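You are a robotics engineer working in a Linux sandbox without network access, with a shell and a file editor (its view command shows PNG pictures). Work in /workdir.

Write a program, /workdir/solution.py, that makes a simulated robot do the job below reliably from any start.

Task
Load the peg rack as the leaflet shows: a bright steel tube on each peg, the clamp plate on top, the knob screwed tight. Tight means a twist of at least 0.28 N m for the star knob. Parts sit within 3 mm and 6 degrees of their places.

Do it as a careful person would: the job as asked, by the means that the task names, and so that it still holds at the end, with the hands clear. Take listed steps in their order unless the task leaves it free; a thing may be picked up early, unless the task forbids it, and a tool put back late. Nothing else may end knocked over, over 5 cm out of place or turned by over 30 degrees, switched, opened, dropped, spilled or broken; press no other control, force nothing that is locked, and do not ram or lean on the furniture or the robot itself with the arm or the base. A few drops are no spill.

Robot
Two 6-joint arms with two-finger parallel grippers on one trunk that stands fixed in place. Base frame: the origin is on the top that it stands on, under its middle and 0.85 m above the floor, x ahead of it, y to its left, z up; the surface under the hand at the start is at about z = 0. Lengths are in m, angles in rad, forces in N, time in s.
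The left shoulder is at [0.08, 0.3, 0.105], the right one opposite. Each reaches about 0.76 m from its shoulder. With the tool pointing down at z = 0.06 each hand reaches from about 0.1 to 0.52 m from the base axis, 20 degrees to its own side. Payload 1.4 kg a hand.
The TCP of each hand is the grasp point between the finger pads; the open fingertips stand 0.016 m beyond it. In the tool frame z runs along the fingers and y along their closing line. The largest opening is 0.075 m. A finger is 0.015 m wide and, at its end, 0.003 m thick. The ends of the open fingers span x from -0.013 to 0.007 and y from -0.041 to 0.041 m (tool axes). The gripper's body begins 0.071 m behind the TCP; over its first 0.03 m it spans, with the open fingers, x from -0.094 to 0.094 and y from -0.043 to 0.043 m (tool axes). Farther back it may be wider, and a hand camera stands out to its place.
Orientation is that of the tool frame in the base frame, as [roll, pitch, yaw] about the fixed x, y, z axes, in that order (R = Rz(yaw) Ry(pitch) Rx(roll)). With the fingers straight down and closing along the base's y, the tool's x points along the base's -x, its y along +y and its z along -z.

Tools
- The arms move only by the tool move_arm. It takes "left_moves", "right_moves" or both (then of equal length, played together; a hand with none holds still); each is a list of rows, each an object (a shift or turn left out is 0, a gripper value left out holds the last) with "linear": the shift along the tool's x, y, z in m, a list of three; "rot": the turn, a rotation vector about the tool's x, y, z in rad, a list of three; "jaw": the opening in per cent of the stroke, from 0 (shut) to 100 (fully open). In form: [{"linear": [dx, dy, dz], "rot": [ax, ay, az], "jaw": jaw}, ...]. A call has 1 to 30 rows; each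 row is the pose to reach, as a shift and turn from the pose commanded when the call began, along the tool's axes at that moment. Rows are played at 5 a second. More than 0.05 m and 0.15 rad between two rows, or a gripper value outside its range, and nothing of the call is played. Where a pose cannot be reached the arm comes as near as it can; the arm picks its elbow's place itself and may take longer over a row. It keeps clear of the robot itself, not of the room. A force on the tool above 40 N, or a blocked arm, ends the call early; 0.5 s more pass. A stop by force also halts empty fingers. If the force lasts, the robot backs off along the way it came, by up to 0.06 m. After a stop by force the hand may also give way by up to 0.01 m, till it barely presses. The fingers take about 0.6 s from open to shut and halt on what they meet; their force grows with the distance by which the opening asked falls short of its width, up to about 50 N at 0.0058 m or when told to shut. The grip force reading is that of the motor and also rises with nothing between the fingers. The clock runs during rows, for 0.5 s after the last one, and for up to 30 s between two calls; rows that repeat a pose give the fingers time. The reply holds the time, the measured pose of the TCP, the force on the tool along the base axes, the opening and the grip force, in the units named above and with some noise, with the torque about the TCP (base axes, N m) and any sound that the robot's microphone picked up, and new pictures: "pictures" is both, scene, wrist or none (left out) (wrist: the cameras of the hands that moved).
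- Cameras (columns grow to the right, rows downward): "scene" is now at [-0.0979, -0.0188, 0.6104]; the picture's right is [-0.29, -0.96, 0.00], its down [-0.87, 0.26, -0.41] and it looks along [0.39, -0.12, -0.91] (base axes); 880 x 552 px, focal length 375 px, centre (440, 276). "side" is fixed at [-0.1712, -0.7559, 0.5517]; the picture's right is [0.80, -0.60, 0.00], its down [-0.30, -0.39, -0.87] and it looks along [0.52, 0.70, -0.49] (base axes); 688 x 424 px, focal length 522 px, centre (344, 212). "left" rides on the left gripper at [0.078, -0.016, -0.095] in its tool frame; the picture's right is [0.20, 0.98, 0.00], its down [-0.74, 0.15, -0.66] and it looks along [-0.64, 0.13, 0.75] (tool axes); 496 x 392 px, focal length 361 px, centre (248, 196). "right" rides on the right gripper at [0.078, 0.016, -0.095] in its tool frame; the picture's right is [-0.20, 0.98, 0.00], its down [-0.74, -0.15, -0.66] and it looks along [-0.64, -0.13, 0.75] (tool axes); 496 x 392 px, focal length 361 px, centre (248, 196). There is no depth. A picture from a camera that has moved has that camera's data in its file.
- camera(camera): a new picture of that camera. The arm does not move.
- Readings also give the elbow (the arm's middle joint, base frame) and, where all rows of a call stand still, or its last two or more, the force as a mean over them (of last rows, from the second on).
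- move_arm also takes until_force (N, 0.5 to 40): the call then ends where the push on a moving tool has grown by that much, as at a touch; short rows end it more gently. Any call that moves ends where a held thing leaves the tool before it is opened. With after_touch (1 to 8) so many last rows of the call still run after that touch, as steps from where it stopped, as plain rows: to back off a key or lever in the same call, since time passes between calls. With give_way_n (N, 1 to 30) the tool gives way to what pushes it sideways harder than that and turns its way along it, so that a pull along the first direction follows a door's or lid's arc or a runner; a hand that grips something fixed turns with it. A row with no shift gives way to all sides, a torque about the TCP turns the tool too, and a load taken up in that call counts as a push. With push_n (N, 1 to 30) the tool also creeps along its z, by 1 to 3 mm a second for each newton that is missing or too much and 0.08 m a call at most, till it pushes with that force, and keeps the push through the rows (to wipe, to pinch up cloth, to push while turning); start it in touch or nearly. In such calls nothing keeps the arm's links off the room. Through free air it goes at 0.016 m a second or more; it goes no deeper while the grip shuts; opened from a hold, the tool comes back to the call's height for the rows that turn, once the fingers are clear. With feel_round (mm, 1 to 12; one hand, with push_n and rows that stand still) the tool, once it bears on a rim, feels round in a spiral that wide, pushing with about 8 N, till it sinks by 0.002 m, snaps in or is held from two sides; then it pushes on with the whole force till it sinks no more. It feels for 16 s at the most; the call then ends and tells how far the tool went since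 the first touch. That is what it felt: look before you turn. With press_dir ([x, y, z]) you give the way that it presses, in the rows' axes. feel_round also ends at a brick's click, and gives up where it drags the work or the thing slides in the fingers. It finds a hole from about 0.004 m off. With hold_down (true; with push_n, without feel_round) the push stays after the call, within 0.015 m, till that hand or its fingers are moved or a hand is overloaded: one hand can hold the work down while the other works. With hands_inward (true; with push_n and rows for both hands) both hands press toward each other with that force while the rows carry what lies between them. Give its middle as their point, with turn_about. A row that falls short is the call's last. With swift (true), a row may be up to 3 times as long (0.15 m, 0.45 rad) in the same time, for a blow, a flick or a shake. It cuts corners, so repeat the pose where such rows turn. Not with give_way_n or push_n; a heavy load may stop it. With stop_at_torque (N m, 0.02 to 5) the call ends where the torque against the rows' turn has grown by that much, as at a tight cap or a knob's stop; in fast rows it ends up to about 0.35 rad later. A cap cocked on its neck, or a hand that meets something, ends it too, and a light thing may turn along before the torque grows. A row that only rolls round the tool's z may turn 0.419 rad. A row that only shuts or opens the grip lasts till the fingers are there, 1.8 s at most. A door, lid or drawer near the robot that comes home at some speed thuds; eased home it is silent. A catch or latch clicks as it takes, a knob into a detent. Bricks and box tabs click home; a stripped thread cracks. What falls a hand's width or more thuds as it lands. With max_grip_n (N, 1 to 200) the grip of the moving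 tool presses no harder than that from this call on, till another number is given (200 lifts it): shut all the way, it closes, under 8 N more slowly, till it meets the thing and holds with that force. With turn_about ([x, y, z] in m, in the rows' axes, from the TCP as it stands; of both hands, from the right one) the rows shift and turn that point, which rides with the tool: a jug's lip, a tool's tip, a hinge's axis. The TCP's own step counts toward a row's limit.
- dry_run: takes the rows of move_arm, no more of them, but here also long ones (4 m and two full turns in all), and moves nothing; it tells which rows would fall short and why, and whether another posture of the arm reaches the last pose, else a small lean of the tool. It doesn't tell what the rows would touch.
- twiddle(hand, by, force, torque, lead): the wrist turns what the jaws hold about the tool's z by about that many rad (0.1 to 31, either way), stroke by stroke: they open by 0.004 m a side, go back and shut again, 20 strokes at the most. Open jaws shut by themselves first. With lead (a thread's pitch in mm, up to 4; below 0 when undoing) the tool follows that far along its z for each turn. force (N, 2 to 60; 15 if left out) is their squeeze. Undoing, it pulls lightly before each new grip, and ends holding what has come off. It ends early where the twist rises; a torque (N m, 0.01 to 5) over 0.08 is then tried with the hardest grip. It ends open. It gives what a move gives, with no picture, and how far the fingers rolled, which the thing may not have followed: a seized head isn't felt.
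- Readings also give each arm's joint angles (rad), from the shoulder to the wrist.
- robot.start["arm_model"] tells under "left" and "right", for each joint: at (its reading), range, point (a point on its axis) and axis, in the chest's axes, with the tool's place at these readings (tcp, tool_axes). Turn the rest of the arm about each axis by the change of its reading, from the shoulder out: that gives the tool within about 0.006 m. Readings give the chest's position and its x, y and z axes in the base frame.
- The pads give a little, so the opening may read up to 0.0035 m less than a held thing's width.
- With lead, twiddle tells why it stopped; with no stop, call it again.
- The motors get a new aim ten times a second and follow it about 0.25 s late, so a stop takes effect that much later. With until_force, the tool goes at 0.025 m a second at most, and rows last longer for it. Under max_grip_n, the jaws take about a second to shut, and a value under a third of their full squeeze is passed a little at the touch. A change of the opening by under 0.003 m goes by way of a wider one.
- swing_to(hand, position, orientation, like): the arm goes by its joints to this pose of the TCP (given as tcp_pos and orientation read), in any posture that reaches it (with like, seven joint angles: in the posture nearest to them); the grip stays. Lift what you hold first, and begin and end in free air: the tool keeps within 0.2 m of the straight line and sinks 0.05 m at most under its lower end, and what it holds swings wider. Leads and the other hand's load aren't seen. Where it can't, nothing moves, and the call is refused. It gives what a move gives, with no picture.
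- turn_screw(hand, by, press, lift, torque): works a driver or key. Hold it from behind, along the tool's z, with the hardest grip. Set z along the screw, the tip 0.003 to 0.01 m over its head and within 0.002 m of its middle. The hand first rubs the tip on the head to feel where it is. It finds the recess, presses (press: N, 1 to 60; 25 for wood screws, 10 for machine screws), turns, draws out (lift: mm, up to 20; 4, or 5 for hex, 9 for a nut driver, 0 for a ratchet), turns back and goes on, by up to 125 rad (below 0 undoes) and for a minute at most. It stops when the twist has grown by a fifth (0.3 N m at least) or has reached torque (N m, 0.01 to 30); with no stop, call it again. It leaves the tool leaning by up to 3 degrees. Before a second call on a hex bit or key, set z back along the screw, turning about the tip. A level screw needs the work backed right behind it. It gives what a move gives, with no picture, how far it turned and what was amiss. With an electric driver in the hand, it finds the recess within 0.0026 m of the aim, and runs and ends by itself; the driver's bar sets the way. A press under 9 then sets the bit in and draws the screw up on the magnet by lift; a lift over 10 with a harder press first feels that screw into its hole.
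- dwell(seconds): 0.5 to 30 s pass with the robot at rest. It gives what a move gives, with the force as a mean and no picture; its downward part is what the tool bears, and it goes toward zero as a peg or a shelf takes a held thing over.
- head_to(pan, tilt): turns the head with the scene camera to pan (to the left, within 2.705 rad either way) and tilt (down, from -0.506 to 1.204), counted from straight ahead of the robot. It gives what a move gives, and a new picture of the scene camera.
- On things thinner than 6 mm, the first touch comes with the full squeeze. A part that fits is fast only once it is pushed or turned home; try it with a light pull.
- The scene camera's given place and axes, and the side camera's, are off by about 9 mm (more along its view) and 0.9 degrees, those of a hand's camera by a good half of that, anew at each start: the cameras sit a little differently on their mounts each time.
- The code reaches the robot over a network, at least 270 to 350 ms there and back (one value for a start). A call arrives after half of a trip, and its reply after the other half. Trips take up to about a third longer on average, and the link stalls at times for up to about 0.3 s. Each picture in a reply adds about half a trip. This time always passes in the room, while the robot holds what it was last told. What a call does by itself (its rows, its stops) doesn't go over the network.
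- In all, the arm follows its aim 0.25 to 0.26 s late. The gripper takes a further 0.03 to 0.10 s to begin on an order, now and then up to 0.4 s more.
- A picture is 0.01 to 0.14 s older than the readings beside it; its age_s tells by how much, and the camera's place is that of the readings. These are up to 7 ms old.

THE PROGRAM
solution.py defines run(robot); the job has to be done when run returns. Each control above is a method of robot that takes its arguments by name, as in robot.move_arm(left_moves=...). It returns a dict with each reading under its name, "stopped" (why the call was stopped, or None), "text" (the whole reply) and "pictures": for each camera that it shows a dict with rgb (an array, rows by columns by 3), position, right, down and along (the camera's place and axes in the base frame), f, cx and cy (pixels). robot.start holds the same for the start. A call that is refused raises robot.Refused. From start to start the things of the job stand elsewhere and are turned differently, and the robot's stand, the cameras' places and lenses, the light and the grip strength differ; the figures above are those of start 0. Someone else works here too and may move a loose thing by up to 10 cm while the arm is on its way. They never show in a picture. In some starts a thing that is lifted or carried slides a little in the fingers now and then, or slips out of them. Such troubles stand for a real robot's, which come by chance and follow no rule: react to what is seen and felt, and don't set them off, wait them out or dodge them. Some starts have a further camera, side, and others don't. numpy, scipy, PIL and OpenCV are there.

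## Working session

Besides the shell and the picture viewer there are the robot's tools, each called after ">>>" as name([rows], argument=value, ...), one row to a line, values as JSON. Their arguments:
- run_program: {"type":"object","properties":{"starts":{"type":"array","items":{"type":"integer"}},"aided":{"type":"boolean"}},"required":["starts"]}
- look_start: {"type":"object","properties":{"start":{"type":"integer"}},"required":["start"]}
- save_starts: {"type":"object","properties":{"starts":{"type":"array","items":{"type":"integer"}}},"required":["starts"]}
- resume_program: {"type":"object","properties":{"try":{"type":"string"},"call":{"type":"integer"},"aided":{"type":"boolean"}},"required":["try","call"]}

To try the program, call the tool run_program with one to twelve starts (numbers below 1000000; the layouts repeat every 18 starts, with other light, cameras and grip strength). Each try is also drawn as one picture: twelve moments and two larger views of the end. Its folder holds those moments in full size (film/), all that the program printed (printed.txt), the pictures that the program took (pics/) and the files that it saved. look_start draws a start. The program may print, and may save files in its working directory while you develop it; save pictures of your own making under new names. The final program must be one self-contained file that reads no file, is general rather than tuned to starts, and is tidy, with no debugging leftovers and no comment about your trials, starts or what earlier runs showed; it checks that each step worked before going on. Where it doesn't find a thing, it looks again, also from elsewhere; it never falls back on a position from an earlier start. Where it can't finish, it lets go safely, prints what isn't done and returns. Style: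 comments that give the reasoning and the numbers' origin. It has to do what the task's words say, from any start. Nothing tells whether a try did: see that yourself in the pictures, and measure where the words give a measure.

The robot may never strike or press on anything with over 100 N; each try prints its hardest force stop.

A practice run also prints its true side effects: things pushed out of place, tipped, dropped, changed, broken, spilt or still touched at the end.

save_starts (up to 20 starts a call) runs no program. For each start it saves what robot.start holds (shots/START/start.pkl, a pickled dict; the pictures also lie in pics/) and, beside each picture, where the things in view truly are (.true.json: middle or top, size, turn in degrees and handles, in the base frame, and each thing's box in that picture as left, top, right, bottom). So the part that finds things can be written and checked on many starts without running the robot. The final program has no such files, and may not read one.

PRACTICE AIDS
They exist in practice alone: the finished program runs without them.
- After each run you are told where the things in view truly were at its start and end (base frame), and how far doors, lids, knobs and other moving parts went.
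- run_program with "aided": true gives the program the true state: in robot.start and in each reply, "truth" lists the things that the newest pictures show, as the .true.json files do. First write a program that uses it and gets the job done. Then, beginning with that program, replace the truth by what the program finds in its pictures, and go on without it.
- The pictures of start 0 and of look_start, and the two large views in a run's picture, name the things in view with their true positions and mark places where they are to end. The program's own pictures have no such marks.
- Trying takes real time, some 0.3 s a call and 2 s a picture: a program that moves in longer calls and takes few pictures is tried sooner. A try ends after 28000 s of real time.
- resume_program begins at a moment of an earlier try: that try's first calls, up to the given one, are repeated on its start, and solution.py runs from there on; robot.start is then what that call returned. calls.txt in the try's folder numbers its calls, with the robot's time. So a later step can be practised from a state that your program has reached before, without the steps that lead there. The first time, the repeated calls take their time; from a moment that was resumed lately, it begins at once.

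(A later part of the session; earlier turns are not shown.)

View /workdir/v/m7210.png

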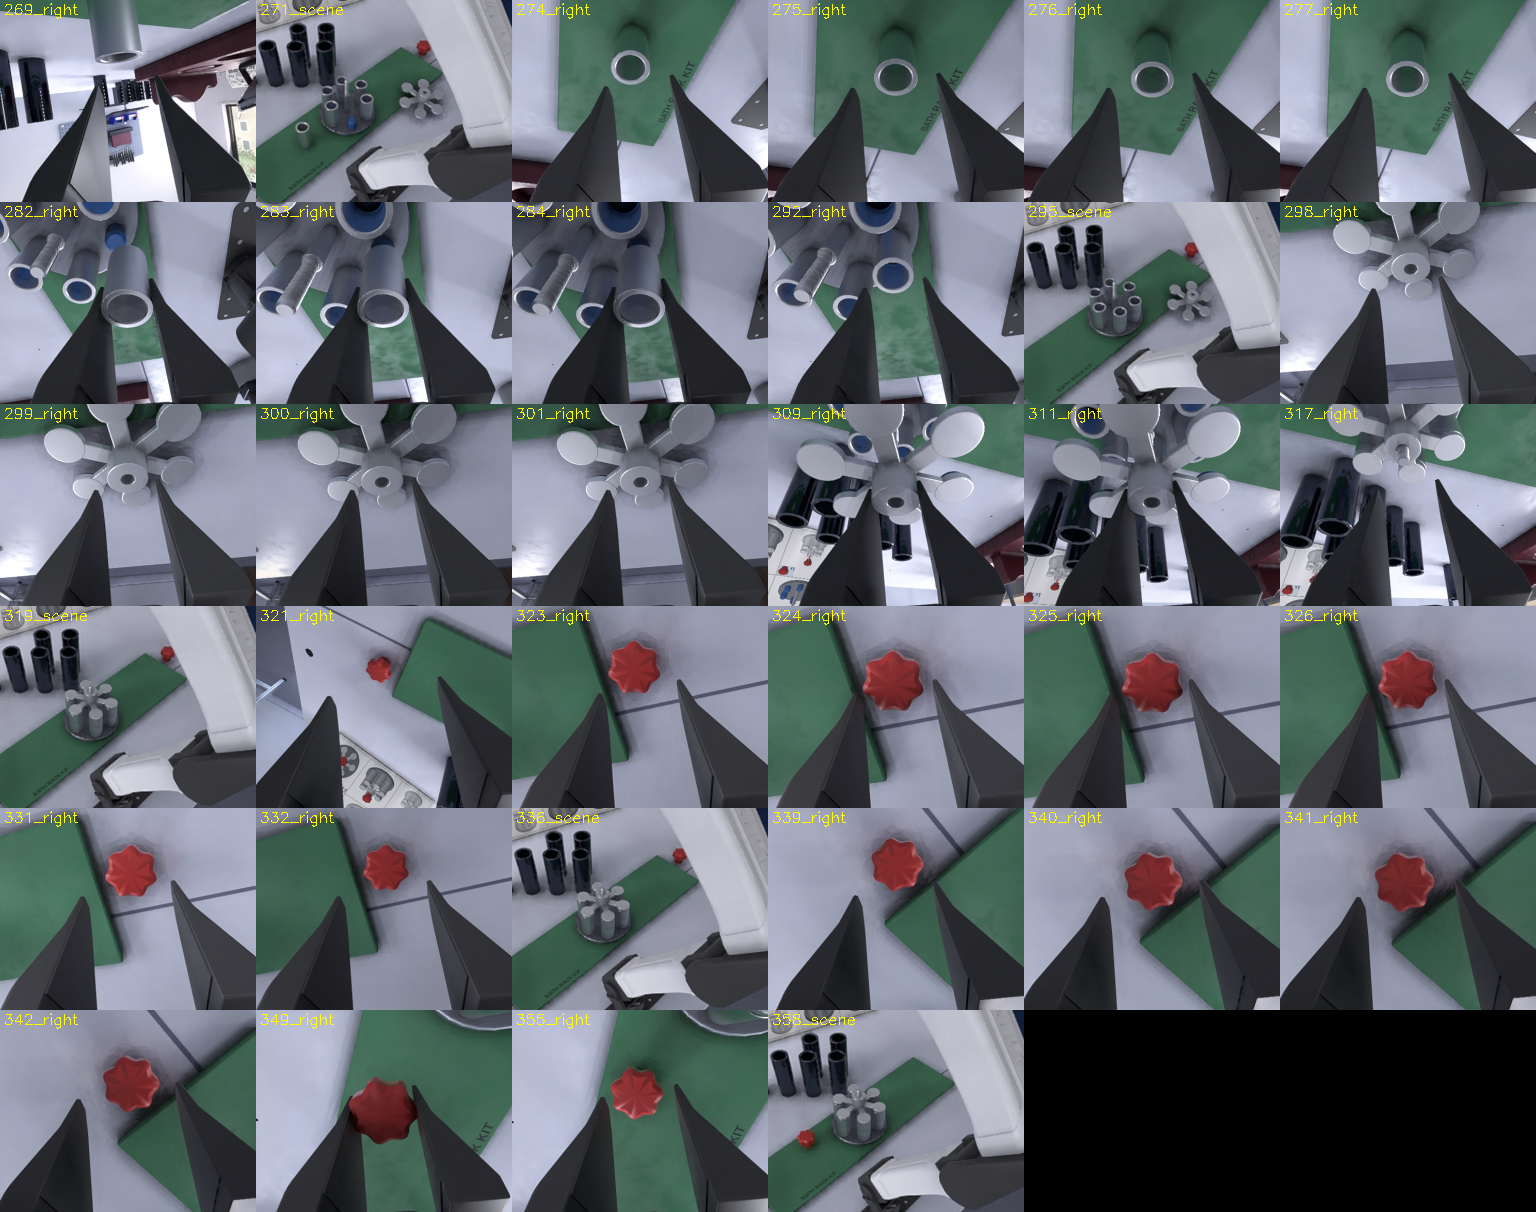

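>>> run_program(starts=[7212,7213,7214,7215,7216,7217,123457,234571,345683,456791,567899,678907], aided=false)

```text
start 7212: the program ran to its end; ended at 907 s after 360 calls; force stops 0; side effects: none; picture: runs/035_start7212/film.png
truly, at the start (base frame, m): bright tube middle [0.373, 0.038, 0.03], turned 58.0 degrees; bright tube middle [0.165, 0.02, 0.03], turned 149.0 degrees; bright tube middle [0.198, 0.227, 0.03], turned 161.0 degrees; bright tube middle [0.335, 0.224, 0.03], turned -168.0 degrees; bright tube middle [0.178, 0.136, 0.03], turned 38.0 degrees; bright tube middle [0.407, 0.097, 0.03], turned -102.0 degrees; clamp plate middle [0.216, -0.333, 0.031], turned 33.0 degrees; star knob middle [0.239, -0.501, 0.016], turned -69.0 degrees; black cylinder middle [0.461, -0.236, 0.059], turned 58.0 degrees; loose back film margin middle [0.423, 0.401, 0.169], turned to -0.0 degrees (shut -100.0, open 100.0); black cylinder middle [0.41, -0.183, 0.059], turned 21.0 degrees; black cylinder middle [0.512, -0.181, 0.059], turned 95.0 degrees; wooden dowel middle [0.323, 0.44, 0.049], turned -55.0 degrees; emergency stop button middle [0.287, 0.436, 0.145], slid to 0.0 (shut 0.0, open 0.005); black cylinder middle [0.46, -0.13, 0.059], turned -16.0 degrees; teach pendant middle [0.379, 0.522, 0.101], turned -90.0 degrees
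truly, at the end (base frame, m): bright tube middle [0.273, -0.18, 0.052], turned 51.0 degrees; bright tube middle [0.274, -0.08, 0.052], turned 120.0 degrees; bright tube middle [0.316, -0.156, 0.052], turned 61.0 degrees; bright tube middle [0.23, -0.155, 0.052], turned 143.0 degrees; bright tube middle [0.317, -0.106, 0.052], turned -15.0 degrees; bright tube middle [0.23, -0.105, 0.052], turned -143.0 degrees; clamp plate middle [0.273, -0.13, 0.091], turned 90.0 degrees; star knob middle [0.274, -0.13, 0.126], turned 4.0 degrees
truly, parts that move: loose back film margin turns from -100 (shut) to 100 (open) degrees: -0 at the start, -0 to -0 on the way, -0 at the end; emergency stop button slides from 0 (shut) to 5 (open) mm: 0 at the start, 0 to 0 on the way, 0 at the end; loose front film margin turns from -100 (shut) to 100 (open) degrees: 0.1 at the start, 0.1 to 0.1 on the way, 0.1 at the end
The rack is loaded and the knob is tight, at 0.56 N m.

start 7213: the program ran to its end; ended at 979 s after 389 calls; force stops 0; side effects: none; picture: runs/035_start7213/film.png
truly, at the start (base frame, m): bright tube middle [0.373, 0.134, 0.03], turned 149.0 degrees; bright tube middle [0.163, -0.271, 0.03], turned -56.0 degrees; bright tube middle [0.416, 0.004, 0.03], turned 12.0 degrees; bright tube middle [0.151, 0.019, 0.016], turned 93.0 degrees; bright tube middle [0.208, 0.228, 0.03], turned -3.0 degrees; bright tube middle [0.299, 0.231, 0.03], turned -177.0 degrees; clamp plate middle [0.328, -0.375, 0.031], turned 150.0 degrees; star knob middle [0.142, -0.134, 0.016], turned 46.0 degrees; black cylinder middle [0.461, -0.236, 0.059], turned 58.0 degrees; loose back film margin middle [0.423, 0.401, 0.169], turned to -0.0 degrees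 (shut -100.0, open 100.0); black cylinder middle [0.41, -0.183, 0.059], turned 21.0 degrees; black cylinder middle [0.512, -0.181, 0.059], turned 95.0 degrees; wooden dowel middle [0.323, 0.44, 0.049], turned -55.0 degrees; emergency stop button middle [0.287, 0.436, 0.145], slid to 0.0 (shut 0.0, open 0.005); black cylinder middle [0.46, -0.13, 0.059], turned -16.0 degrees; teach pendant middle [0.379, 0.522, 0.101], turned -90.0 degrees
truly, at the end (base frame, m): bright tube middle [0.274, -0.08, 0.052], turned 122.0 degrees; bright tube middle [0.23, -0.155, 0.052], turned 134.0 degrees; bright tube middle [0.317, -0.106, 0.052], turned 2.0 degrees; bright tube middle [0.317, -0.156, 0.052], turned 79.0 degrees; bright tube middle [0.231, -0.104, 0.052], turned -103.0 degrees; bright tube middle [0.273, -0.18, 0.052], turned -156.0 degrees; clamp plate middle [0.274, -0.13, 0.091], turned -151.0 degrees; star knob middle [0.274, -0.13, 0.126], turned -25.0 degrees
truly, parts that move: loose back film margin turns from -100 (shut) to 100 (open) degrees: -0 at the start, -0 to -0 on the way, -0 at the end; emergency stop button slides from 0 (shut) to 5 (open) mm: 0 at the start, 0 to 0 on the way, 0 at the end; loose front film margin turns from -100 (shut) to 100 (open) degrees: 0.1 at the start, 0.1 to 0.1 on the way, 0.1 at the end
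The rack is loaded and the knob is tight, at 0.61 N m.

start 7214: the program ran to its end; ended at 979 s after 377 calls; force stops 0; side effects: none; picture: runs/035_start7214/film.png
truly, at the start (base frame, m): bright tube middle [0.161, 0.185, 0.042], turned 16.0 degrees; bright tube middle [0.363, 0.209, 0.03], turned -57.0 degrees; bright tube middle [0.128, 0.176, 0.03], turned 161.0 degrees; bright tube middle [0.27, 0.439, 0.016], turned 179.0 degrees; bright tube middle [0.175, 0.406, 0.03], turned -100.0 degrees; bright tube middle [0.302, 0.315, 0.042], turned 2.0 degrees; clamp plate middle [0.278, -0.239, 0.026], turned 87.0 degrees; star knob middle [0.111, -0.106, 0.016], turned 10.0 degrees; black cylinder middle [0.513, 0.178, 0.059], turned -90.0 degrees; black cylinder middle [0.459, 0.124, 0.059], turned -53.0 degrees; black cylinder middle [0.41, 0.07, 0.059], turned -16.0 degrees; black cylinder middle [0.411, -0.036, 0.059], turned 58.0 degrees; black cylinder middle [0.36, 0.017, 0.059], turned 21.0 degrees; black cylinder middle [0.462, 0.019, 0.059], turned 95.0 degrees; peg rack middle [0.225, 0.07, 0.069], turned -90.0 degrees; green kit board middle [0.225, 0.07, 0.006], turned -90.0 degrees
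truly, at the end (base frame, m): bright tube middle [0.224, 0.02, 0.052], turned -15.0 degrees; bright tube middle [0.268, 0.094, 0.052], turned -89.0 degrees; bright tube middle [0.224, 0.119, 0.052], turned -130.0 degrees; bright tube middle [0.268, 0.044, 0.052], turned 171.0 degrees; bright tube middle [0.181, 0.045, 0.052], turned 157.0 degrees; bright tube middle [0.181, 0.095, 0.052], turned -58.0 degrees; clamp plate middle [0.224, 0.069, 0.091], turned 149.0 degrees; star knob middle [0.224, 0.07, 0.126], turned 25.0 degrees
truly, parts that move: loose back film margin turns from -100 (shut) to 100 (open) degrees: -0 at the start, -0 to -0 on the way, -0 at the end; emergency stop button slides from 0 (shut) to 5 (open) mm: 0 at the start, 0 to 0 on the way, 0 at the end; loose front film margin turns from -100 (shut) to 100 (open) degrees: 0.1 at the start, 0.1 to 0.1 on the way, 0.1 at the end
Setback: the tube is not as it was seen
The rack is loaded and the knob is tight, at 0.56 N m.

start 7215: the program ran to its end; ended at 895 s after 355 calls; force stops 0; side effects: none; picture: runs/035_start7215/film.png
truly, at the start (base frame, m): bright tube middle [0.382, 0.049, 0.03], turned 81.0 degrees; bright tube middle [0.315, 0.259, 0.03], turned 110.0 degrees; bright tube middle [0.152, 0.12, 0.03], turned -57.0 degrees; bright tube middle [0.346, 0.121, 0.042], turned -131.0 degrees; bright tube middle [0.139, 0.003, 0.03], turned -25.0 degrees; bright tube middle [0.405, 0.134, 0.03], turned 158.0 degrees; clamp plate middle [0.275, -0.25, 0.031], turned -70.0 degrees; star knob middle [0.331, -0.382, 0.028], turned 158.0 degrees; black cylinder middle [0.461, -0.186, 0.059], turned 58.0 degrees; loose back film margin middle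 [0.423, 0.451, 0.169], turned to -0.0 degrees (shut -100.0, open 100.0); black cylinder middle [0.41, -0.133, 0.059], turned 21.0 degrees; black cylinder middle [0.512, -0.131, 0.059], turned 95.0 degrees; emergency stop button middle [0.287, 0.486, 0.145], slid to 0.0 (shut 0.0, open 0.005); black cylinder middle [0.46, -0.08, 0.059], turned -16.0 degrees; peg rack middle [0.275, -0.08, 0.069], turned -90.0 degrees; teach pendant middle [0.379, 0.572, 0.101], turned -90.0 degrees
truly, at the end (base frame, m): bright tube middle [0.317, -0.056, 0.052], turned 62.0 degrees; bright tube middle [0.316, -0.106, 0.052], turned 61.0 degrees; bright tube middle [0.274, -0.131, 0.052], turned -97.0 degrees; bright tube middle [0.274, -0.03, 0.052], turned -158.0 degrees; bright tube middle [0.231, -0.056, 0.052], turned -44.0 degrees; bright tube middle [0.23, -0.105, 0.052], turned 116.0 degrees; clamp plate middle [0.273, -0.081, 0.091], turned -30.0 degrees; star knob middle [0.274, -0.081, 0.126], turned -147.0 degrees
truly, parts that move: loose back film margin turns from -100 (shut) to 100 (open) degrees: -0 at the start, -0 to -0 on the way, -0 at the end; emergency stop button slides from 0 (shut) to 5 (open) mm: 0 at the start, 0 to 0 on the way, 0 at the end; loose front film margin turns from -100 (shut) to 100 (open) degrees: 0.1 at the start, 0.1 to 0.1 on the way, 0.1 at the end
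The rack is loaded and the knob is tight, at 0.45 N m.

start 7216: the program ran to its end; ended at 950 s after 384 calls; force stops 0; side effects: none; picture: runs/035_start7216/film.png
truly, at the start (base frame, m): bright tube middle [0.289, 0.227, 0.042], turned 162.0 degrees; bright tube middle [0.168, -0.064, 0.03], turned 10.0 degrees; bright tube middle [0.14, -0.013, 0.03], turned 178.0 degrees; bright tube middle [0.152, 0.087, 0.016], turned 89.0 degrees; bright tube middle [0.262, 0.17, 0.042], turned -151.0 degrees; bright tube middle [0.219, 0.263, 0.042], turned -95.0 degrees; clamp plate middle [0.33, -0.208, 0.031], turned 89.0 degrees; star knob middle [0.196, -0.198, 0.028], turned -19.0 degrees; black cylinder middle [0.461, -0.136, 0.059], turned 58.0 degrees; loose back film margin middle [0.423, 0.501, 0.169], turned to -0.0 degrees (shut -100.0, open 100.0); black cylinder middle [0.41, -0.083, 0.059], turned 21.0 degrees; black cylinder middle [0.512, -0.081, 0.059], turned 95.0 degrees; emergency stop button middle [0.287, 0.536, 0.145], slid to 0.0 (shut 0.0, open 0.005); black cylinder middle [0.563, 0.078, 0.059], turned -90.0 degrees; black cylinder middle [0.46, -0.03, 0.059], turned -16.0 degrees; black cylinder middle [0.509, 0.024, 0.059], turned -53.0 degrees
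truly, at the end (base frame, m): bright tube middle [0.317, -0.006, 0.052], turned 131.0 degrees; bright tube middle [0.231, -0.006, 0.052], turned 8.0 degrees; bright tube middle [0.231, -0.056, 0.052], turned 157.0 degrees; bright tube middle [0.317, -0.056, 0.052], turned -127.0 degrees; bright tube middle [0.274, 0.019, 0.052], turned -171.0 degrees; bright tube middle [0.273, -0.081, 0.052], turned -116.0 degrees; clamp plate middle [0.274, -0.031, 0.091], turned 150.0 degrees; star knob middle [0.274, -0.031, 0.126], turned -24.0 degrees
truly, parts that move: loose back film margin turns from -100 (shut) to 100 (open) degrees: -0 at the start, -0 to -0 on the way, -0 at the end; emergency stop button slides from 0 (shut) to 5 (open) mm: 0 at the start, 0 to 0 on the way, 0 at the end; loose front film margin turns from -100 (shut) to 100 (open) degrees: 0.1 at the start, 0.1 to 0.1 on the way, 0.1 at the end
The rack is loaded and the knob is tight, at 0.49 N m.

start 7217: the program ran to its end; ended at 983 s after 385 calls; force stops 0; side effects: none; picture: runs/035_start7217/film.png
truly, at the start (base frame, m): bright tube middle [0.177, 0.183, 0.03], turned 25.0 degrees; bright tube middle [0.389, 0.137, 0.03], turned -50.0 degrees; bright tube middle [0.406, 0.206, 0.03], turned 116.0 degrees; bright tube middle [0.166, 0.032, 0.03], turned -64.0 degrees; bright tube middle [0.261, 0.32, 0.016], turned -1.0 degrees; bright tube middle [0.149, 0.105, 0.016], turned 87.0 degrees; clamp plate middle [0.275, -0.2, 0.031], turned -70.0 degrees; star knob middle [0.307, -0.327, 0.028], turned -164.0 degrees; black cylinder middle [0.461, -0.136, 0.059], turned 58.0 degrees; black cylinder middle [0.41, -0.083, 0.059], turned 21.0 degrees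; black cylinder middle [0.512, -0.081, 0.059], turned 95.0 degrees; emergency stop button middle [0.287, 0.536, 0.145], slid to 0.0 (shut 0.0, open 0.005); black cylinder middle [0.563, 0.078, 0.059], turned -90.0 degrees; black cylinder middle [0.46, -0.03, 0.059], turned -16.0 degrees; black cylinder middle [0.509, 0.024, 0.059], turned -53.0 degrees; peg rack middle [0.275, -0.03, 0.069], turned -90.0 degrees
truly, at the end (base frame, m): bright tube middle [0.317, -0.006, 0.052], turned 22.0 degrees; bright tube middle [0.273, 0.02, 0.052], turned -79.0 degrees; bright tube middle [0.229, -0.054, 0.052], turned 68.0 degrees; bright tube middle [0.23, -0.005, 0.052], turned -75.0 degrees; bright tube middle [0.316, -0.055, 0.052], turned 104.0 degrees; bright tube middle [0.273, -0.08, 0.052], turned 48.0 degrees; clamp plate middle [0.273, -0.03, 0.091], turned -31.0 degrees; star knob middle [0.273, -0.03, 0.126], turned -117.0 degrees
truly, parts that move: emergency stop button slides from 0 (shut) to 5 (open) mm: 0 at the start, 0 to 0 on the way, 0 at the end; loose back film margin turns from -100 (shut) to 100 (open) degrees: -0 at the start, -0 to -0 on the way, -0 at the end; loose front film margin turns from -100 (shut) to 100 (open) degrees: 0.1 at the start, 0.1 to 0.1 on the way, 0.1 at the end
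The rack is loaded and the knob is tight, at 0.45 N m.

start 123457: the program ran to its end; ended at 1052 s after 409 calls; force stops 0; side effects: none; picture: runs/035_start123457/film.png
truly, at the start (base frame, m): bright tube middle [0.373, 0.134, 0.03], turned 149.0 degrees; bright tube middle [0.163, -0.271, 0.03], turned -56.0 degrees; bright tube middle [0.416, 0.004, 0.03], turned 12.0 degrees; bright tube middle [0.151, 0.019, 0.016], turned 93.0 degrees; bright tube middle [0.208, 0.228, 0.03], turned -3.0 degrees; bright tube middle [0.299, 0.231, 0.03], turned -177.0 degrees; clamp plate middle [0.328, -0.375, 0.031], turned 150.0 degrees; star knob middle [0.142, -0.134, 0.016], turned 46.0 degrees; black cylinder middle [0.461, -0.236, 0.059], turned 58.0 degrees; loose back film margin middle [0.423, 0.401, 0.169], turned to -0.0 degrees (shut -100.0, open 100.0); black cylinder middle [0.41, -0.183, 0.059], turned 21.0 degrees; black cylinder middle [0.512, -0.181, 0.059], turned 95.0 degrees; wooden dowel middle [0.323, 0.44, 0.049], turned -55.0 degrees; emergency stop button middle [0.287, 0.436, 0.145], slid to 0.0 (shut 0.0, open 0.005); black cylinder middle [0.46, -0.13, 0.059], turned -16.0 degrees; teach pendant middle [0.379, 0.522, 0.101], turned -90.0 degrees
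truly, at the end (base frame, m): bright tube middle [0.275, -0.08, 0.052], turned 119.0 degrees; bright tube middle [0.317, -0.156, 0.052], turned 145.0 degrees; bright tube middle [0.318, -0.107, 0.052], turned 2.0 degrees; bright tube middle [0.274, -0.181, 0.052], turned 79.0 degrees; bright tube middle [0.231, -0.105, 0.052], turned -102.0 degrees; bright tube middle [0.231, -0.155, 0.052], turned 73.0 degrees; clamp plate middle [0.274, -0.131, 0.091], turned 89.0 degrees; star knob middle [0.275, -0.131, 0.126], turned -2.0 degrees
truly, parts that move: loose back film margin turns from -100 (shut) to 100 (open) degrees: -0 at the start, -0 to -0 on the way, -0 at the end; emergency stop button slides from 0 (shut) to 5 (open) mm: 0 at the start, 0 to 0 on the way, 0 at the end; loose front film margin turns from -100 (shut) to 100 (open) degrees: 0.1 at the start, 0.1 to 0.1 on the way, 0.1 at the end; control box main switch turns from 0 (shut) to 90 (open) degrees: 0 at the start, 0 to 0 on the way, 0 at the end
Setback: the right arm was stopped: it does not follow its rows
Setback: the right arm was stopped: it does not follow its rows
The rack is loaded and the knob is tight, at 0.50 N m.

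start 234571: the program ran to its end; ended at 1019 s after 390 calls; force stops 0; side effects: none; picture: runs/035_start234571/film.png
truly, at the start (base frame, m): bright tube middle [0.373, 0.134, 0.03], turned 149.0 degrees; bright tube middle [0.163, -0.271, 0.03], turned -56.0 degrees; bright tube middle [0.416, 0.004, 0.03], turned 12.0 degrees; bright tube middle [0.151, 0.019, 0.016], turned 93.0 degrees; bright tube middle [0.208, 0.228, 0.03], turned -3.0 degrees; bright tube middle [0.299, 0.231, 0.03], turned -177.0 degrees; clamp plate middle [0.328, -0.375, 0.031], turned 150.0 degrees; star knob middle [0.142, -0.134, 0.016], turned 46.0 degrees; black cylinder middle [0.461, -0.236, 0.059], turned 58.0 degrees; loose back film margin middle [0.423, 0.401, 0.169], turned to -0.0 degrees (shut -100.0, open 100.0); black cylinder middle [0.41, -0.183, 0.059], turned 21.0 degrees; black cylinder middle [0.512, -0.181, 0.059], turned 95.0 degrees; wooden dowel middle [0.323, 0.44, 0.049], turned -55.0 degrees; emergency stop button middle [0.287, 0.436, 0.145], slid to 0.0 (shut 0.0, open 0.005); black cylinder middle [0.46, -0.13, 0.059], turned -16.0 degrees; teach pendant middle [0.379, 0.522, 0.101], turned -90.0 degrees
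truly, at the end (base frame, m): bright tube middle [0.275, -0.08, 0.052], turned 117.0 degrees; bright tube middle [0.23, -0.155, 0.052], turned 172.0 degrees; bright tube middle [0.318, -0.106, 0.052], turned 0.0 degrees; bright tube middle [0.317, -0.156, 0.052], turned 80.0 degrees; bright tube middle [0.231, -0.105, 0.052], turned -104.0 degrees; bright tube middle [0.274, -0.18, 0.052], turned 134.0 degrees; clamp plate middle [0.274, -0.131, 0.091], turned -150.0 degrees; star knob middle [0.275, -0.131, 0.126], turned 29.0 degrees
truly, parts that move: loose back film margin turns from -100 (shut) to 100 (open) degrees: -0 at the start, -0 to -0 on the way, -0 at the end; emergency stop button slides from 0 (shut) to 5 (open) mm: 0 at the start, 0 to 0 on the way, 0 at the end; loose front film margin turns from -100 (shut) to 100 (open) degrees: 0.1 at the start, 0.1 to 0.1 on the way, 0.1 at the end
Setback: the tube is not as it was seen
The rack is loaded and the knob is tight, at 0.46 N m.

start 345683: the program ran to its end; ended at 1075 s after 403 calls; force stops 0; side effects: none; picture: runs/035_start345683/film.png
truly, at the start (base frame, m): bright tube middle [0.403, 0.071, 0.03], turned 7.0 degrees; bright tube middle [0.167, 0.306, 0.016], turned 43.0 degrees; bright tube middle [0.142, 0.217, 0.03], turned 28.0 degrees; bright tube middle [0.295, 0.333, 0.016], turned 4.0 degrees; bright tube middle [0.407, 0.265, 0.03], turned -66.0 degrees; bright tube middle [0.167, 0.127, 0.03], turned 158.0 degrees; clamp plate middle [0.312, -0.199, 0.031], turned -178.0 degrees; star knob middle [0.166, -0.095, 0.016], turned 173.0 degrees; black cylinder middle [0.461, -0.136, 0.059], turned 58.0 degrees; black cylinder middle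 [0.41, -0.083, 0.059], turned 21.0 degrees; black cylinder middle [0.512, -0.081, 0.059], turned 95.0 degrees; emergency stop button middle [0.287, 0.536, 0.145], slid to 0.0 (shut 0.0, open 0.005); black cylinder middle [0.563, 0.078, 0.059], turned -90.0 degrees; black cylinder middle [0.46, -0.03, 0.059], turned -16.0 degrees; black cylinder middle [0.509, 0.024, 0.059], turned -53.0 degrees; peg rack middle [0.275, -0.03, 0.069], turned -90.0 degrees
truly, at the end (base frame, m): bright tube middle [0.317, -0.007, 0.052], turned -11.0 degrees; bright tube middle [0.316, -0.057, 0.052], turned 128.0 degrees; bright tube middle [0.274, 0.019, 0.052], turned 59.0 degrees; bright tube middle [0.274, -0.081, 0.052], turned 45.0 degrees; bright tube middle [0.231, -0.005, 0.052], turned -126.0 degrees; bright tube middle [0.23, -0.056, 0.052], turned 157.0 degrees; clamp plate middle [0.273, -0.031, 0.091], turned -150.0 degrees; star knob middle [0.274, -0.031, 0.126], turned 74.0 degrees
truly, parts that move: emergency stop button slides from 0 (shut) to 5 (open) mm: 0 at the start, 0 to 0 on the way, 0 at the end; loose back film margin turns from -100 (shut) to 100 (open) degrees: -0 at the start, -0 to -0 on the way, -0 at the end; control box main switch turns from 0 (shut) to 90 (open) degrees: 0 at the start, 0 to 0 on the way, 0 at the end; loose front film margin turns from -100 (shut) to 100 (open) degrees: 0.1 at the start, 0.1 to 0.1 on the way, 0.1 at the end
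The rack is loaded and the knob is tight, at 0.50 N m.

start 456791: the program ran to its end; ended at 894 s after 350 calls; force stops 0; side effects: none; picture: runs/035_start456791/film.png
truly, at the start (base frame, m): bright tube middle [0.172, 0.193, 0.03], turned 123.0 degrees; bright tube middle [0.147, -0.033, 0.03], turned -179.0 degrees; bright tube middle [0.396, 0.24, 0.03], turned 12.0 degrees; bright tube middle [0.417, 0.123, 0.03], turned -177.0 degrees; bright tube middle [0.153, 0.025, 0.03], turned -144.0 degrees; bright tube middle [0.253, 0.33, 0.03], turned -38.0 degrees; clamp plate middle [0.204, -0.196, 0.028], turned 1.0 degrees; star knob middle [0.33, -0.187, 0.028], turned -57.0 degrees; black cylinder middle [0.461, -0.136, 0.059], turned 58.0 degrees; black cylinder middle [0.41, -0.083, 0.059], turned 21.0 degrees; black cylinder middle [0.512, -0.081, 0.059], turned 95.0 degrees; emergency stop button middle [0.287, 0.536, 0.145], slid to 0.0 (shut 0.0, open 0.005); black cylinder middle [0.563, 0.078, 0.059], turned -90.0 degrees; black cylinder middle [0.46, -0.03, 0.059], turned -16.0 degrees; black cylinder middle [0.509, 0.024, 0.059], turned -53.0 degrees; peg rack middle [0.275, -0.03, 0.069], turned -90.0 degrees
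truly, at the end (base frame, m): bright tube middle [0.231, -0.055, 0.052], turned 74.0 degrees; bright tube middle [0.274, -0.081, 0.052], turned 154.0 degrees; bright tube middle [0.275, 0.02, 0.052], turned -28.0 degrees; bright tube middle [0.318, -0.006, 0.052], turned 163.0 degrees; bright tube middle [0.232, -0.005, 0.052], turned -164.0 degrees; bright tube middle [0.317, -0.056, 0.052], turned -70.0 degrees; clamp plate middle [0.274, -0.03, 0.091], turned -30.0 degrees; star knob middle [0.275, -0.031, 0.126], turned 105.0 degrees
truly, parts that move: emergency stop button slides from 0 (shut) to 5 (open) mm: 0 at the start, 0 to 0 on the way, 0 at the end; loose back film margin turns from -100 (shut) to 100 (open) degrees: -0 at the start, -0 to -0 on the way, -0 at the end; loose front film margin turns from -100 (shut) to 100 (open) degrees: 0.1 at the start, 0.1 to 0.1 on the way, 0.1 at the end
The rack is loaded and the knob is tight, at 0.50 N m.

start 567899: the program ran to its end; ended at 1130 s after 417 calls; force stops 0; side effects: none; picture: runs/035_start567899/film.png
truly, at the start (base frame, m): bright tube middle [0.177, 0.183, 0.03], turned 25.0 degrees; bright tube middle [0.389, 0.137, 0.03], turned -50.0 degrees; bright tube middle [0.406, 0.206, 0.03], turned 116.0 degrees; bright tube middle [0.166, 0.032, 0.03], turned -64.0 degrees; bright tube middle [0.261, 0.32, 0.016], turned -1.0 degrees; bright tube middle [0.149, 0.105, 0.016], turned 87.0 degrees; clamp plate middle [0.275, -0.2, 0.031], turned -70.0 degrees; star knob middle [0.307, -0.327, 0.028], turned -164.0 degrees; black cylinder middle [0.461, -0.136, 0.059], turned 58.0 degrees; black cylinder middle [0.41, -0.083, 0.059], turned 21.0 degrees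; black cylinder middle [0.512, -0.081, 0.059], turned 95.0 degrees; wooden dowel middle [0.323, 0.54, 0.049], turned -55.0 degrees; emergency stop button middle [0.287, 0.536, 0.145], slid to 0.0 (shut 0.0, open 0.005); black cylinder middle [0.563, 0.078, 0.059], turned -90.0 degrees; black cylinder middle [0.46, -0.03, 0.059], turned -16.0 degrees; black cylinder middle [0.509, 0.024, 0.059], turned -53.0 degrees
truly, at the end (base frame, m): bright tube middle [0.318, -0.006, 0.052], turned 13.0 degrees; bright tube middle [0.274, 0.02, 0.052], turned -82.0 degrees; bright tube middle [0.23, -0.056, 0.052], turned 70.0 degrees; bright tube middle [0.231, -0.006, 0.052], turned -74.0 degrees; bright tube middle [0.318, -0.056, 0.052], turned 135.0 degrees; bright tube middle [0.273, -0.081, 0.052], turned -82.0 degrees; clamp plate middle [0.274, -0.031, 0.091], turned -31.0 degrees; star knob middle [0.274, -0.031, 0.126], turned -120.0 degrees
truly, parts that move: emergency stop button slides from 0 (shut) to 5 (open) mm: 0 at the start, 0 to 0 on the way, 0 at the end; loose back film margin turns from -100 (shut) to 100 (open) degrees: -0 at the start, -0 to -0 on the way, -0 at the end; loose front film margin turns from -100 (shut) to 100 (open) degrees: 0.1 at the start, 0.1 to 0.1 on the way, 0.1 at the end
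Setback: the left hand is held up
The rack is loaded and the knob is tight, at 0.58 N m.

start 678907: the program ran to its end; ended at 1055 s after 409 calls; force stops 0; side effects: none; picture: runs/035_start678907/film.png
truly, at the start (base frame, m): bright tube middle [0.381, 0.001, 0.03], turned -71.0 degrees; bright tube middle [0.293, 0.035, 0.042], turned 124.0 degrees; bright tube middle [0.142, -0.05, 0.03], turned 128.0 degrees; bright tube middle [0.148, 0.094, 0.016], turned -155.0 degrees; bright tube middle [0.413, 0.139, 0.03], turned 81.0 degrees; bright tube middle [0.224, 0.209, 0.03], turned 171.0 degrees; clamp plate middle [0.275, -0.3, 0.031], turned -70.0 degrees; star knob middle [0.139, -0.389, 0.016], turned -56.0 degrees; black cylinder middle [0.461, -0.236, 0.059], turned 58.0 degrees; loose back film margin middle [0.423, 0.401, 0.169], turned to -0.0 degrees (shut -100.0, open 100.0); black cylinder middle [0.41, -0.183, 0.059], turned 21.0 degrees; black cylinder middle [0.512, -0.181, 0.059], turned 95.0 degrees; emergency stop button middle [0.287, 0.436, 0.145], slid to 0.0 (shut 0.0, open 0.005); wooden dowel middle [0.323, 0.44, 0.049], turned -55.0 degrees; black cylinder middle [0.46, -0.13, 0.059], turned -16.0 degrees; teach pendant middle [0.379, 0.522, 0.101], turned -90.0 degrees
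truly, at the end (base frame, m): bright tube middle [0.272, -0.18, 0.052], turned -83.0 degrees; bright tube middle [0.317, -0.106, 0.052], turned 53.0 degrees; bright tube middle [0.23, -0.105, 0.052], turned 109.0 degrees; bright tube middle [0.316, -0.156, 0.052], turned 129.0 degrees; bright tube middle [0.23, -0.154, 0.052], turned 20.0 degrees; bright tube middle [0.273, -0.08, 0.052], turned -71.0 degrees; clamp plate middle [0.273, -0.13, 0.091], turned -31.0 degrees; star knob middle [0.274, -0.13, 0.126], turned 87.0 degrees
truly, parts that move: loose back film margin turns from -100 (shut) to 100 (open) degrees: -0 at the start, -0 to -0 on the way, -0 at the end; emergency stop button slides from 0 (shut) to 5 (open) mm: 0 at the start, 0 to 0 on the way, 0 at the end; loose front film margin turns from -100 (shut) to 100 (open) degrees: 0.1 at the start, 0.1 to 0.1 on the way, 0.1 at the end
Setback: the tube is not as it was seen
Setback: the right arm was stopped: it does not follow its rows
The rack is loaded and the knob is tight, at 0.57 N m.
```

```bash
cd /workdir && for s in 123457 678907 567899; do echo == $s; python3 - $s <<'EOF'
import sys
L=[l.split() for l in open(f'runs/035_start{sys.argv[1]}/calls.txt')]
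out=[]
for i,l in enumerate(L):
    if l[3]=='swing_to' and L[i-1][3]!='head_to': out.append(' | '.join(' '.join(x) for x in L[i-4:i+4]))
print('\n'.join(out))
print('head_to:',[(l[0],l[1]) for l in L if l[3]=='head_to'])
EOF
ls runs/035_start$s/pics | grep png | sed 's/.png//;s/right/R/;s/left/L/;s/scene/S/' | tr '\n' ' '; echo; done; cat dev/dbg.py
```

```text
== 123457
91 281.1 s move_arm | 92 283.4 s move_arm | 93 285.8 s move_arm | 94 287.7 s move_arm | 95 288.8 s swing_to | 96 290.7 s move_arm | 97 293.2 s move_arm | 98 300.5 s move_arm
125 376.1 s move_arm | 126 378.8 s move_arm | 127 381.3 s move_arm | 128 382.9 s move_arm | 129 383.9 s swing_to | 130 385.8 s move_arm | 131 387.8 s move_arm | 132 394.8 s move_arm
head_to: [('3', '13.4'), ('4', '15.2'), ('38', '118.3'), ('60', '182.0'), ('87', '267.6'), ('99', '301.9'), ('122', '365.3'), ('133', '396.2'), ('153', '459.8'), ('174', '527.7'), ('198', '591.5'), ('218', '647.8')]
000_L 000_R 000_S 000_side 001_L 003_R 005_S 006_S 009_L 013_L 016_L 017_L 019_L 026_L 027_L 029_L 037_L 038_L 039_L 050_L 054_S 058_L 059_L 067_L 068_L 069_L 078_L 082_S 084_R 085_R 088_R 091_R 092_R 094_R 102_R 103_R 104_R 112_R 115_S 118_R 119_R 120_R 126_R 129_S 132_L 133_L 134_L 135_L 144_L 145_L 146_L 152_L 155_S 158_R 159_R 165_R 167_S 170_R 171_R 178_R 179_R 180_R 186_R 189_S 192_L 194_L 196_L 203_L 210_L 212_S 215_R 216_R 223_R 225_R 226_R 234_R 238_S 241_R 242_R 243_R 249_R 251_R 252_R 257_R 259_S 262_R 263_R 264_R 270_R 272_R 457_R 
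== 678907
182 550.2 s head_to | 183 552.0 s swing_to | 184 559.0 s move_arm | 185 566.8 s move_arm | 186 567.8 s swing_to | 187 574.9 s move_arm | 188 576.4 s move_arm | 189 579.5 s move_arm
189 579.5 s move_arm | 190 582.5 s move_arm | 191 584.5 s move_arm | 192 586.4 s move_arm | 193 587.4 s swing_to | 194 589.1 s move_arm | 195 591.6 s move_arm | 196 597.9 s move_arm
head_to: [('3', '13.2'), ('4', '15.0'), ('30', '103.1'), ('51', '161.3'), ('72', '218.6'), ('83', '265.6'), ('108', '332.4'), ('129', '392.6'), ('146', '447.4'), ('164', '496.9'), ('182', '550.2'), ('197', '599.3'), ('214', '654.9')]
000_L 000_R 000_S 000_side 001_L 003_R 005_S 006_S 011_R 014_R 017_R 018_R 020_R 021_R 029_R 031_R 032_R 040_R 044_S 048_R 049_R 058_R 060_R 061_R 069_R 072_S 076_R 077_R 078_R 085_R 087_R 088_R 094_R 098_S 100_L 103_L 105_L 107_L 112_S 115_L 116_L 117_L 125_L 127_L 128_L 137_L 140_S 143_L 144_L 151_L 152_L 153_L 161_L 164_S 166_L 167_L 168_L 174_L 181_L 183_S 185_R 186_R 187_R 192_R 194_R 200_R 202_S 204_R 205_R 206_R 211_R 213_R 214_R 219_R 221_S 223_L 227_R 228_R 235_R 237_S 240_R 241_R 248_R 252_R 255_S 257_R 258_R 264_R 265_R 456_R 
== 567899

head_to: [('3', '13.3'), ('4', '15.3'), ('32', '110.9'), ('58', '201.7'), ('80', '264.9'), ('101', '325.0'), ('125', '400.5'), ('145', '457.1'), ('167', '537.5'), ('188', '610.6'), ('211', '674.4'), ('229', '727.6')]
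000_L 000_R 000_S 000_side 001_L 003_R 005_S 006_S 009_R 013_R 016_R 019_R 020_R 028_R 030_R 031_R 042_R 046_S 048_L 050_L 054_L 057_L 058_L 059_L 068_L 069_L 071_L 078_L 081_S 085_L 086_L 092_L 093_L 094_L 104_L 107_S 110_L 111_L 118_L 120_L 121_L 128_L 131_S 134_R 135_R 137_R 138_R 139_R 140_R 141_R 148_R 156_R 158_S 160_L 161_L 166_L 168_L 169_L 177_L 180_S 182_L 184_L 186_L 192_L 194_L 200_L 201_L 205_S 207_L 209_L 210_L 212_L 213_L 219_L 226_L 228_S 230_R 231_R 232_R 239_R 240_R 242_R 250_R 252_S 254_R 255_R 256_R 261_R 262_R 263_R 269_R 271_S 273_R 274_R 275_R 276_R 281_R 282_R 283_R 466_R 


import pickle, time, traceback
np.set_printoptions(precision=3, suppress=True, linewidth=200, legacy='1.25')
AIDED = False
_S = dict(n=0, t=0, truth=None, calls=0, shots=[])
def log(*a):
    with open('log.txt', 'a') as f: print(f"{_S['calls']:3d} {_S['t']:5.0f}", *a, file=f)
def shot(name, view, shapes, poses, extra=None):
    k = 2; im = cv2.resize(np.clip(view.image[..., ::-1], 0, 255).astype(np.uint8), None, fx=k, fy=k, interpolation=cv2.INTER_CUBIC)
    if shapes:
        free = view.free; view.free = np.ones_like(free) if name != 'sight' else free
        e = view.edges(shapes, poses); view.free = free
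        if len(e.cues):
            off, w = view.match(e, 1)
            for p, g in zip(e.pixels, (w > .2) & (abs(off) < 1)): cv2.circle(im, tuple(((p + .5) * k - .5).round().astype(int).tolist()), 1, (0, 255, 255) if g else (0, 0, 255), -1)
    cv2.imwrite(f"d{_S['calls']:03d}_{name}.jpg", im, [1, 88])
    def plain(o):
        if isinstance(o, Thing): return (o.kind.name, o.T)
        if isinstance(o, (list, tuple)): return [plain(i) for i in o]
        return o
    _S['shots'].append(dict(name=name, call=_S['calls'], pic=_S['pic'], pose=view.pose, poses=poses, extra=plain(extra), truth=_S['truth']))
def st(arm, tag):
    r = arm.reply; T = arm.tool()
    log(tag, 'tcp', (T[:3, 3] * 1000).round(1), 'q5', round(arm.q[5], 3), 'c-q', ((arm.command - arm.q) * 1000).round(), 'F', r[arm.hand + '_ft_force'], 'M', r[arm.hand + '_ft_torque'], 'gap', arm.gap,
        [(t['centre'][2], t['yaw']) for t in r.get('truth') or [] if t['name'] in ('star knob', 'clamp plate')] if r.get('pictures') else '', r['stopped'])
if 'TIGHT' not in globals(): TIGHT = lambda *a: 0
class _Proxy:
    def __init__(s, robot): s.r = robot; s.start = robot.start; s.Refused = robot.Refused; s.trail = []
    def __getattr__(s, name):
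        def call(**kw):
            r = getattr(s.r, name)(**kw); _S['calls'] += 1; _S['t'] = r.get('time_s', _S['t'])
            if r.get('pictures'): _S['truth'] = r.get('truth'); _S['pic'] = list(r['pictures'].values())[0]
            if name == 'head_to': _S['shots'].append(dict(name='head', call=_S['calls'], pic=_S['pic'], truth=_S['truth']))
            s.trail.append((name, kw, {k: v for k, v in r.items() if k != 'pictures'}))
            heard = [l for l in r['text'].split('\n') if any(w in l.lower() for w in ('sound', 'heard', 'thud', 'short', 'microphone'))]
            if r.get('stopped') or heard: log('REPLY', name, r.get('stopped'), heard)
            return r
        return call
_run = run
def run(robot):
    global AIDED
    AIDED = bool(robot.start.get('truth')) and USE_TRUTH
    p = _Proxy(robot); t = time.process_time()
    try: _run(p)
    except Exception: log(traceback.format_exc()); print(traceback.format_exc()[-400:])
    finally:
        log('cpu', round(time.process_time() - t))
        pickle.dump(_S['shots'], open('shots.pkl', 'wb')); pickle.dump(p.trail, open('trail.pkl', 'wb'))
```

View /workdir/runs/035_start123457/film.png

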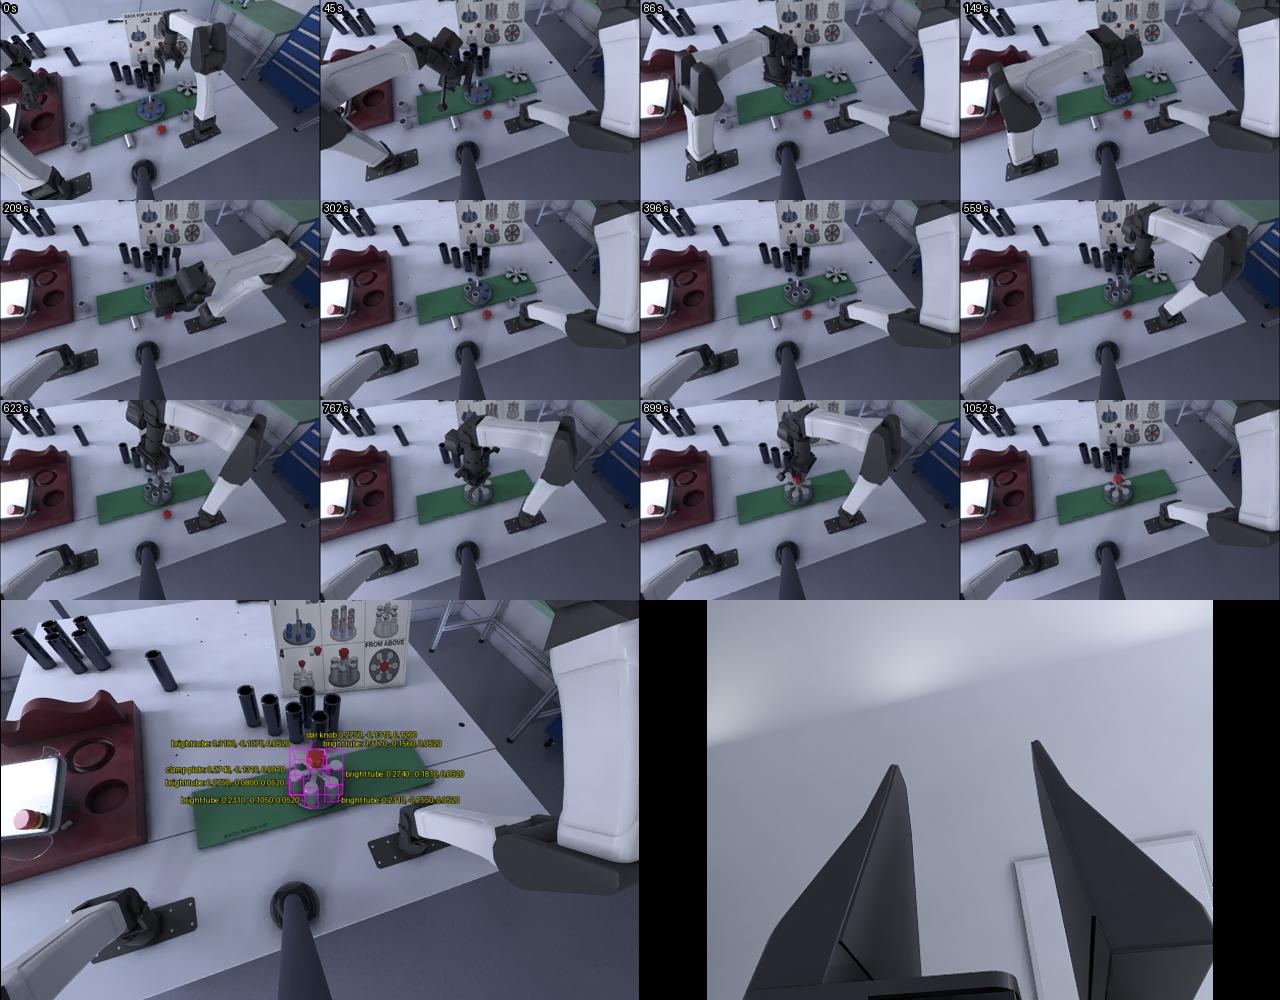

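```bash
cd /workdir && cmp solution.py good/solution_034.py && cat > solution.py <<'EOF'
def run(robot):
    print("\n".join(l for l in robot.start["text"].split("\n") if not l.startswith(("left_", "chest", "head"))))
EOF
```

```text
(no output)
```

>>> resume_program(try="035_start123457", call=94)

```text
start 123457: the program ran to its end; ended at 288 s after 0 calls; force stops 0; side effects: none; picture: runs/036_start123457/film.png
truly, at the start (base frame, m): bright tube middle [0.373, 0.134, 0.03], turned 149.0 degrees; bright tube middle [0.163, -0.271, 0.03], turned -56.0 degrees; bright tube middle [0.416, 0.004, 0.03], turned 12.0 degrees; bright tube middle [0.151, 0.019, 0.016], turned 93.0 degrees; bright tube middle [0.208, 0.228, 0.03], turned -3.0 degrees; bright tube middle [0.299, 0.231, 0.03], turned -177.0 degrees; clamp plate middle [0.328, -0.375, 0.031], turned 150.0 degrees; star knob middle [0.142, -0.134, 0.016], turned 46.0 degrees; black cylinder middle [0.461, -0.236, 0.059], turned 58.0 degrees; loose back film margin middle [0.423, 0.401, 0.169], turned to -0.0 degrees (shut -100.0, open 100.0); black cylinder middle [0.41, -0.183, 0.059], turned 21.0 degrees; black cylinder middle [0.512, -0.181, 0.059], turned 95.0 degrees; wooden dowel middle [0.323, 0.44, 0.049], turned -55.0 degrees; emergency stop button middle [0.287, 0.436, 0.145], slid to 0.0 (shut 0.0, open 0.005); black cylinder middle [0.46, -0.13, 0.059], turned -16.0 degrees; teach pendant middle [0.379, 0.522, 0.101], turned -90.0 degrees
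truly, at the end (base frame, m): bright tube middle [0.275, -0.079, 0.052], turned 120.0 degrees; bright tube middle [0.163, -0.271, 0.03], turned -56.0 degrees; bright tube middle [0.318, -0.105, 0.052], turned 2.0 degrees; bright tube middle [0.151, 0.019, 0.016], turned 93.0 degrees; bright tube middle [0.231, -0.105, 0.052], turned -102.0 degrees; bright tube middle [0.299, 0.231, 0.03], turned -177.0 degrees; clamp plate middle [0.328, -0.375, 0.031], turned 150.0 degrees; star knob middle [0.142, -0.134, 0.016], turned 46.0 degrees; peg rack middle [0.275, -0.13, 0.069], turned -90.0 degrees; green kit board middle [0.275, -0.13, 0.006], turned -90.0 degrees; black cylinder middle [0.41, -0.183, 0.059], turned 21.0 degrees; black cylinder middle [0.461, -0.236, 0.059], turned 58.0 degrees; black cylinder middle [0.46, -0.13, 0.059], turned -16.0 degrees; black cylinder middle [0.512, -0.181, 0.059], turned 95.0 degrees; black cylinder middle [0.509, -0.076, 0.059], turned -53.0 degrees
truly, parts that move: loose back film margin turns from -100 (shut) to 100 (open) degrees: -0 at the start, -0 to -0 on the way, -0 at the end; emergency stop button slides from 0 (shut) to 5 (open) mm: 0 at the start, 0 to 0 on the way, 0 at the end; loose front film margin turns from -100 (shut) to 100 (open) degrees: 0.1 at the start, 0.1 to 0.1 on the way, 0.1 at the end
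time_s: 287.7
right_tcp_pos: [0.1636, -0.2745, 0.0639]
right_orientation: [3.089, -0.023, -1.693]
right_ft_force: [2.1, -3.0, 3.2]
right_ft_torque: [0.02, 0.04, 0.08]
right_finger_gap: 0.0393
right_gripper_force: 0.1
right_joint angles: [0.548, -0.504, 0.0, 2.449, 1.253, 1.557, -0.901]
right_elbow: [-0.031, -0.3565, 0.3362]
right hand out of reach, approached as far as the arm can: row 5 (row 5: the arm would meet the robot's body; short by 0.003 m and 0.0 rad)
right joints allow a turn about the tool's z of: [0.349, 0.0]
```

>>> resume_program(try="035_start123457", call=128)

```text
start 123457: the program ran to its end; ended at 383 s after 0 calls; force stops 0; side effects: none; picture: runs/037_start123457/film.png
truly, at the start (base frame, m): bright tube middle [0.373, 0.134, 0.03], turned 149.0 degrees; bright tube middle [0.163, -0.271, 0.03], turned -56.0 degrees; bright tube middle [0.416, 0.004, 0.03], turned 12.0 degrees; bright tube middle [0.151, 0.019, 0.016], turned 93.0 degrees; bright tube middle [0.208, 0.228, 0.03], turned -3.0 degrees; bright tube middle [0.299, 0.231, 0.03], turned -177.0 degrees; clamp plate middle [0.328, -0.375, 0.031], turned 150.0 degrees; star knob middle [0.142, -0.134, 0.016], turned 46.0 degrees; black cylinder middle [0.461, -0.236, 0.059], turned 58.0 degrees; loose back film margin middle [0.423, 0.401, 0.169], turned to -0.0 degrees (shut -100.0, open 100.0); black cylinder middle [0.41, -0.183, 0.059], turned 21.0 degrees; black cylinder middle [0.512, -0.181, 0.059], turned 95.0 degrees; wooden dowel middle [0.323, 0.44, 0.049], turned -55.0 degrees; emergency stop button middle [0.287, 0.436, 0.145], slid to 0.0 (shut 0.0, open 0.005); black cylinder middle [0.46, -0.13, 0.059], turned -16.0 degrees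; teach pendant middle [0.379, 0.522, 0.101], turned -90.0 degrees
truly, at the end (base frame, m): bright tube middle [0.275, -0.079, 0.052], turned 120.0 degrees; bright tube middle [0.163, -0.271, 0.03], turned -56.0 degrees; bright tube middle [0.318, -0.105, 0.052], turned 3.0 degrees; bright tube middle [0.151, 0.019, 0.016], turned 93.0 degrees; bright tube middle [0.231, -0.105, 0.052], turned -102.0 degrees; bright tube middle [0.231, -0.155, 0.052], turned 74.0 degrees; clamp plate middle [0.328, -0.375, 0.031], turned 150.0 degrees; star knob middle [0.142, -0.134, 0.016], turned 46.0 degrees; peg rack middle [0.275, -0.13, 0.069], turned -90.0 degrees; green kit board middle [0.275, -0.13, 0.006], turned -90.0 degrees; black cylinder middle [0.41, -0.183, 0.059], turned 21.0 degrees; black cylinder middle [0.461, -0.236, 0.059], turned 58.0 degrees; black cylinder middle [0.46, -0.13, 0.059], turned -16.0 degrees; black cylinder middle [0.512, -0.181, 0.059], turned 95.0 degrees; black cylinder middle [0.509, -0.076, 0.059], turned -53.0 degrees
truly, parts that move: loose back film margin turns from -100 (shut) to 100 (open) degrees: -0 at the start, -0 to -0 on the way, -0 at the end; emergency stop button slides from 0 (shut) to 5 (open) mm: 0 at the start, 0 to 0 on the way, 0 at the end; loose front film margin turns from -100 (shut) to 100 (open) degrees: 0.1 at the start, 0.1 to 0.1 on the way, 0.1 at the end
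time_s: 382.9
right_tcp_pos: [0.1609, -0.2698, 0.0733]
right_orientation: [-3.098, -0.044, 2.164]
right_ft_force: [1.5, 1.3, 3.2]
right_ft_torque: [-0.06, 0.02, -0.02]
right_finger_gap: 0.0393
right_gripper_force: 0.1
right_joint angles: [-0.061, -0.518, 0.0, 2.421, 1.3, 1.564, 0.916]
right_elbow: [-0.05, -0.2935, 0.3342]
right hand out of reach, approached as far as the arm can: row 3 (row 3: the arm would meet the robot's body; short by 0.004 m and 0.0 rad)
right joints allow a turn about the tool's z of: [0.349, -0.873]
```

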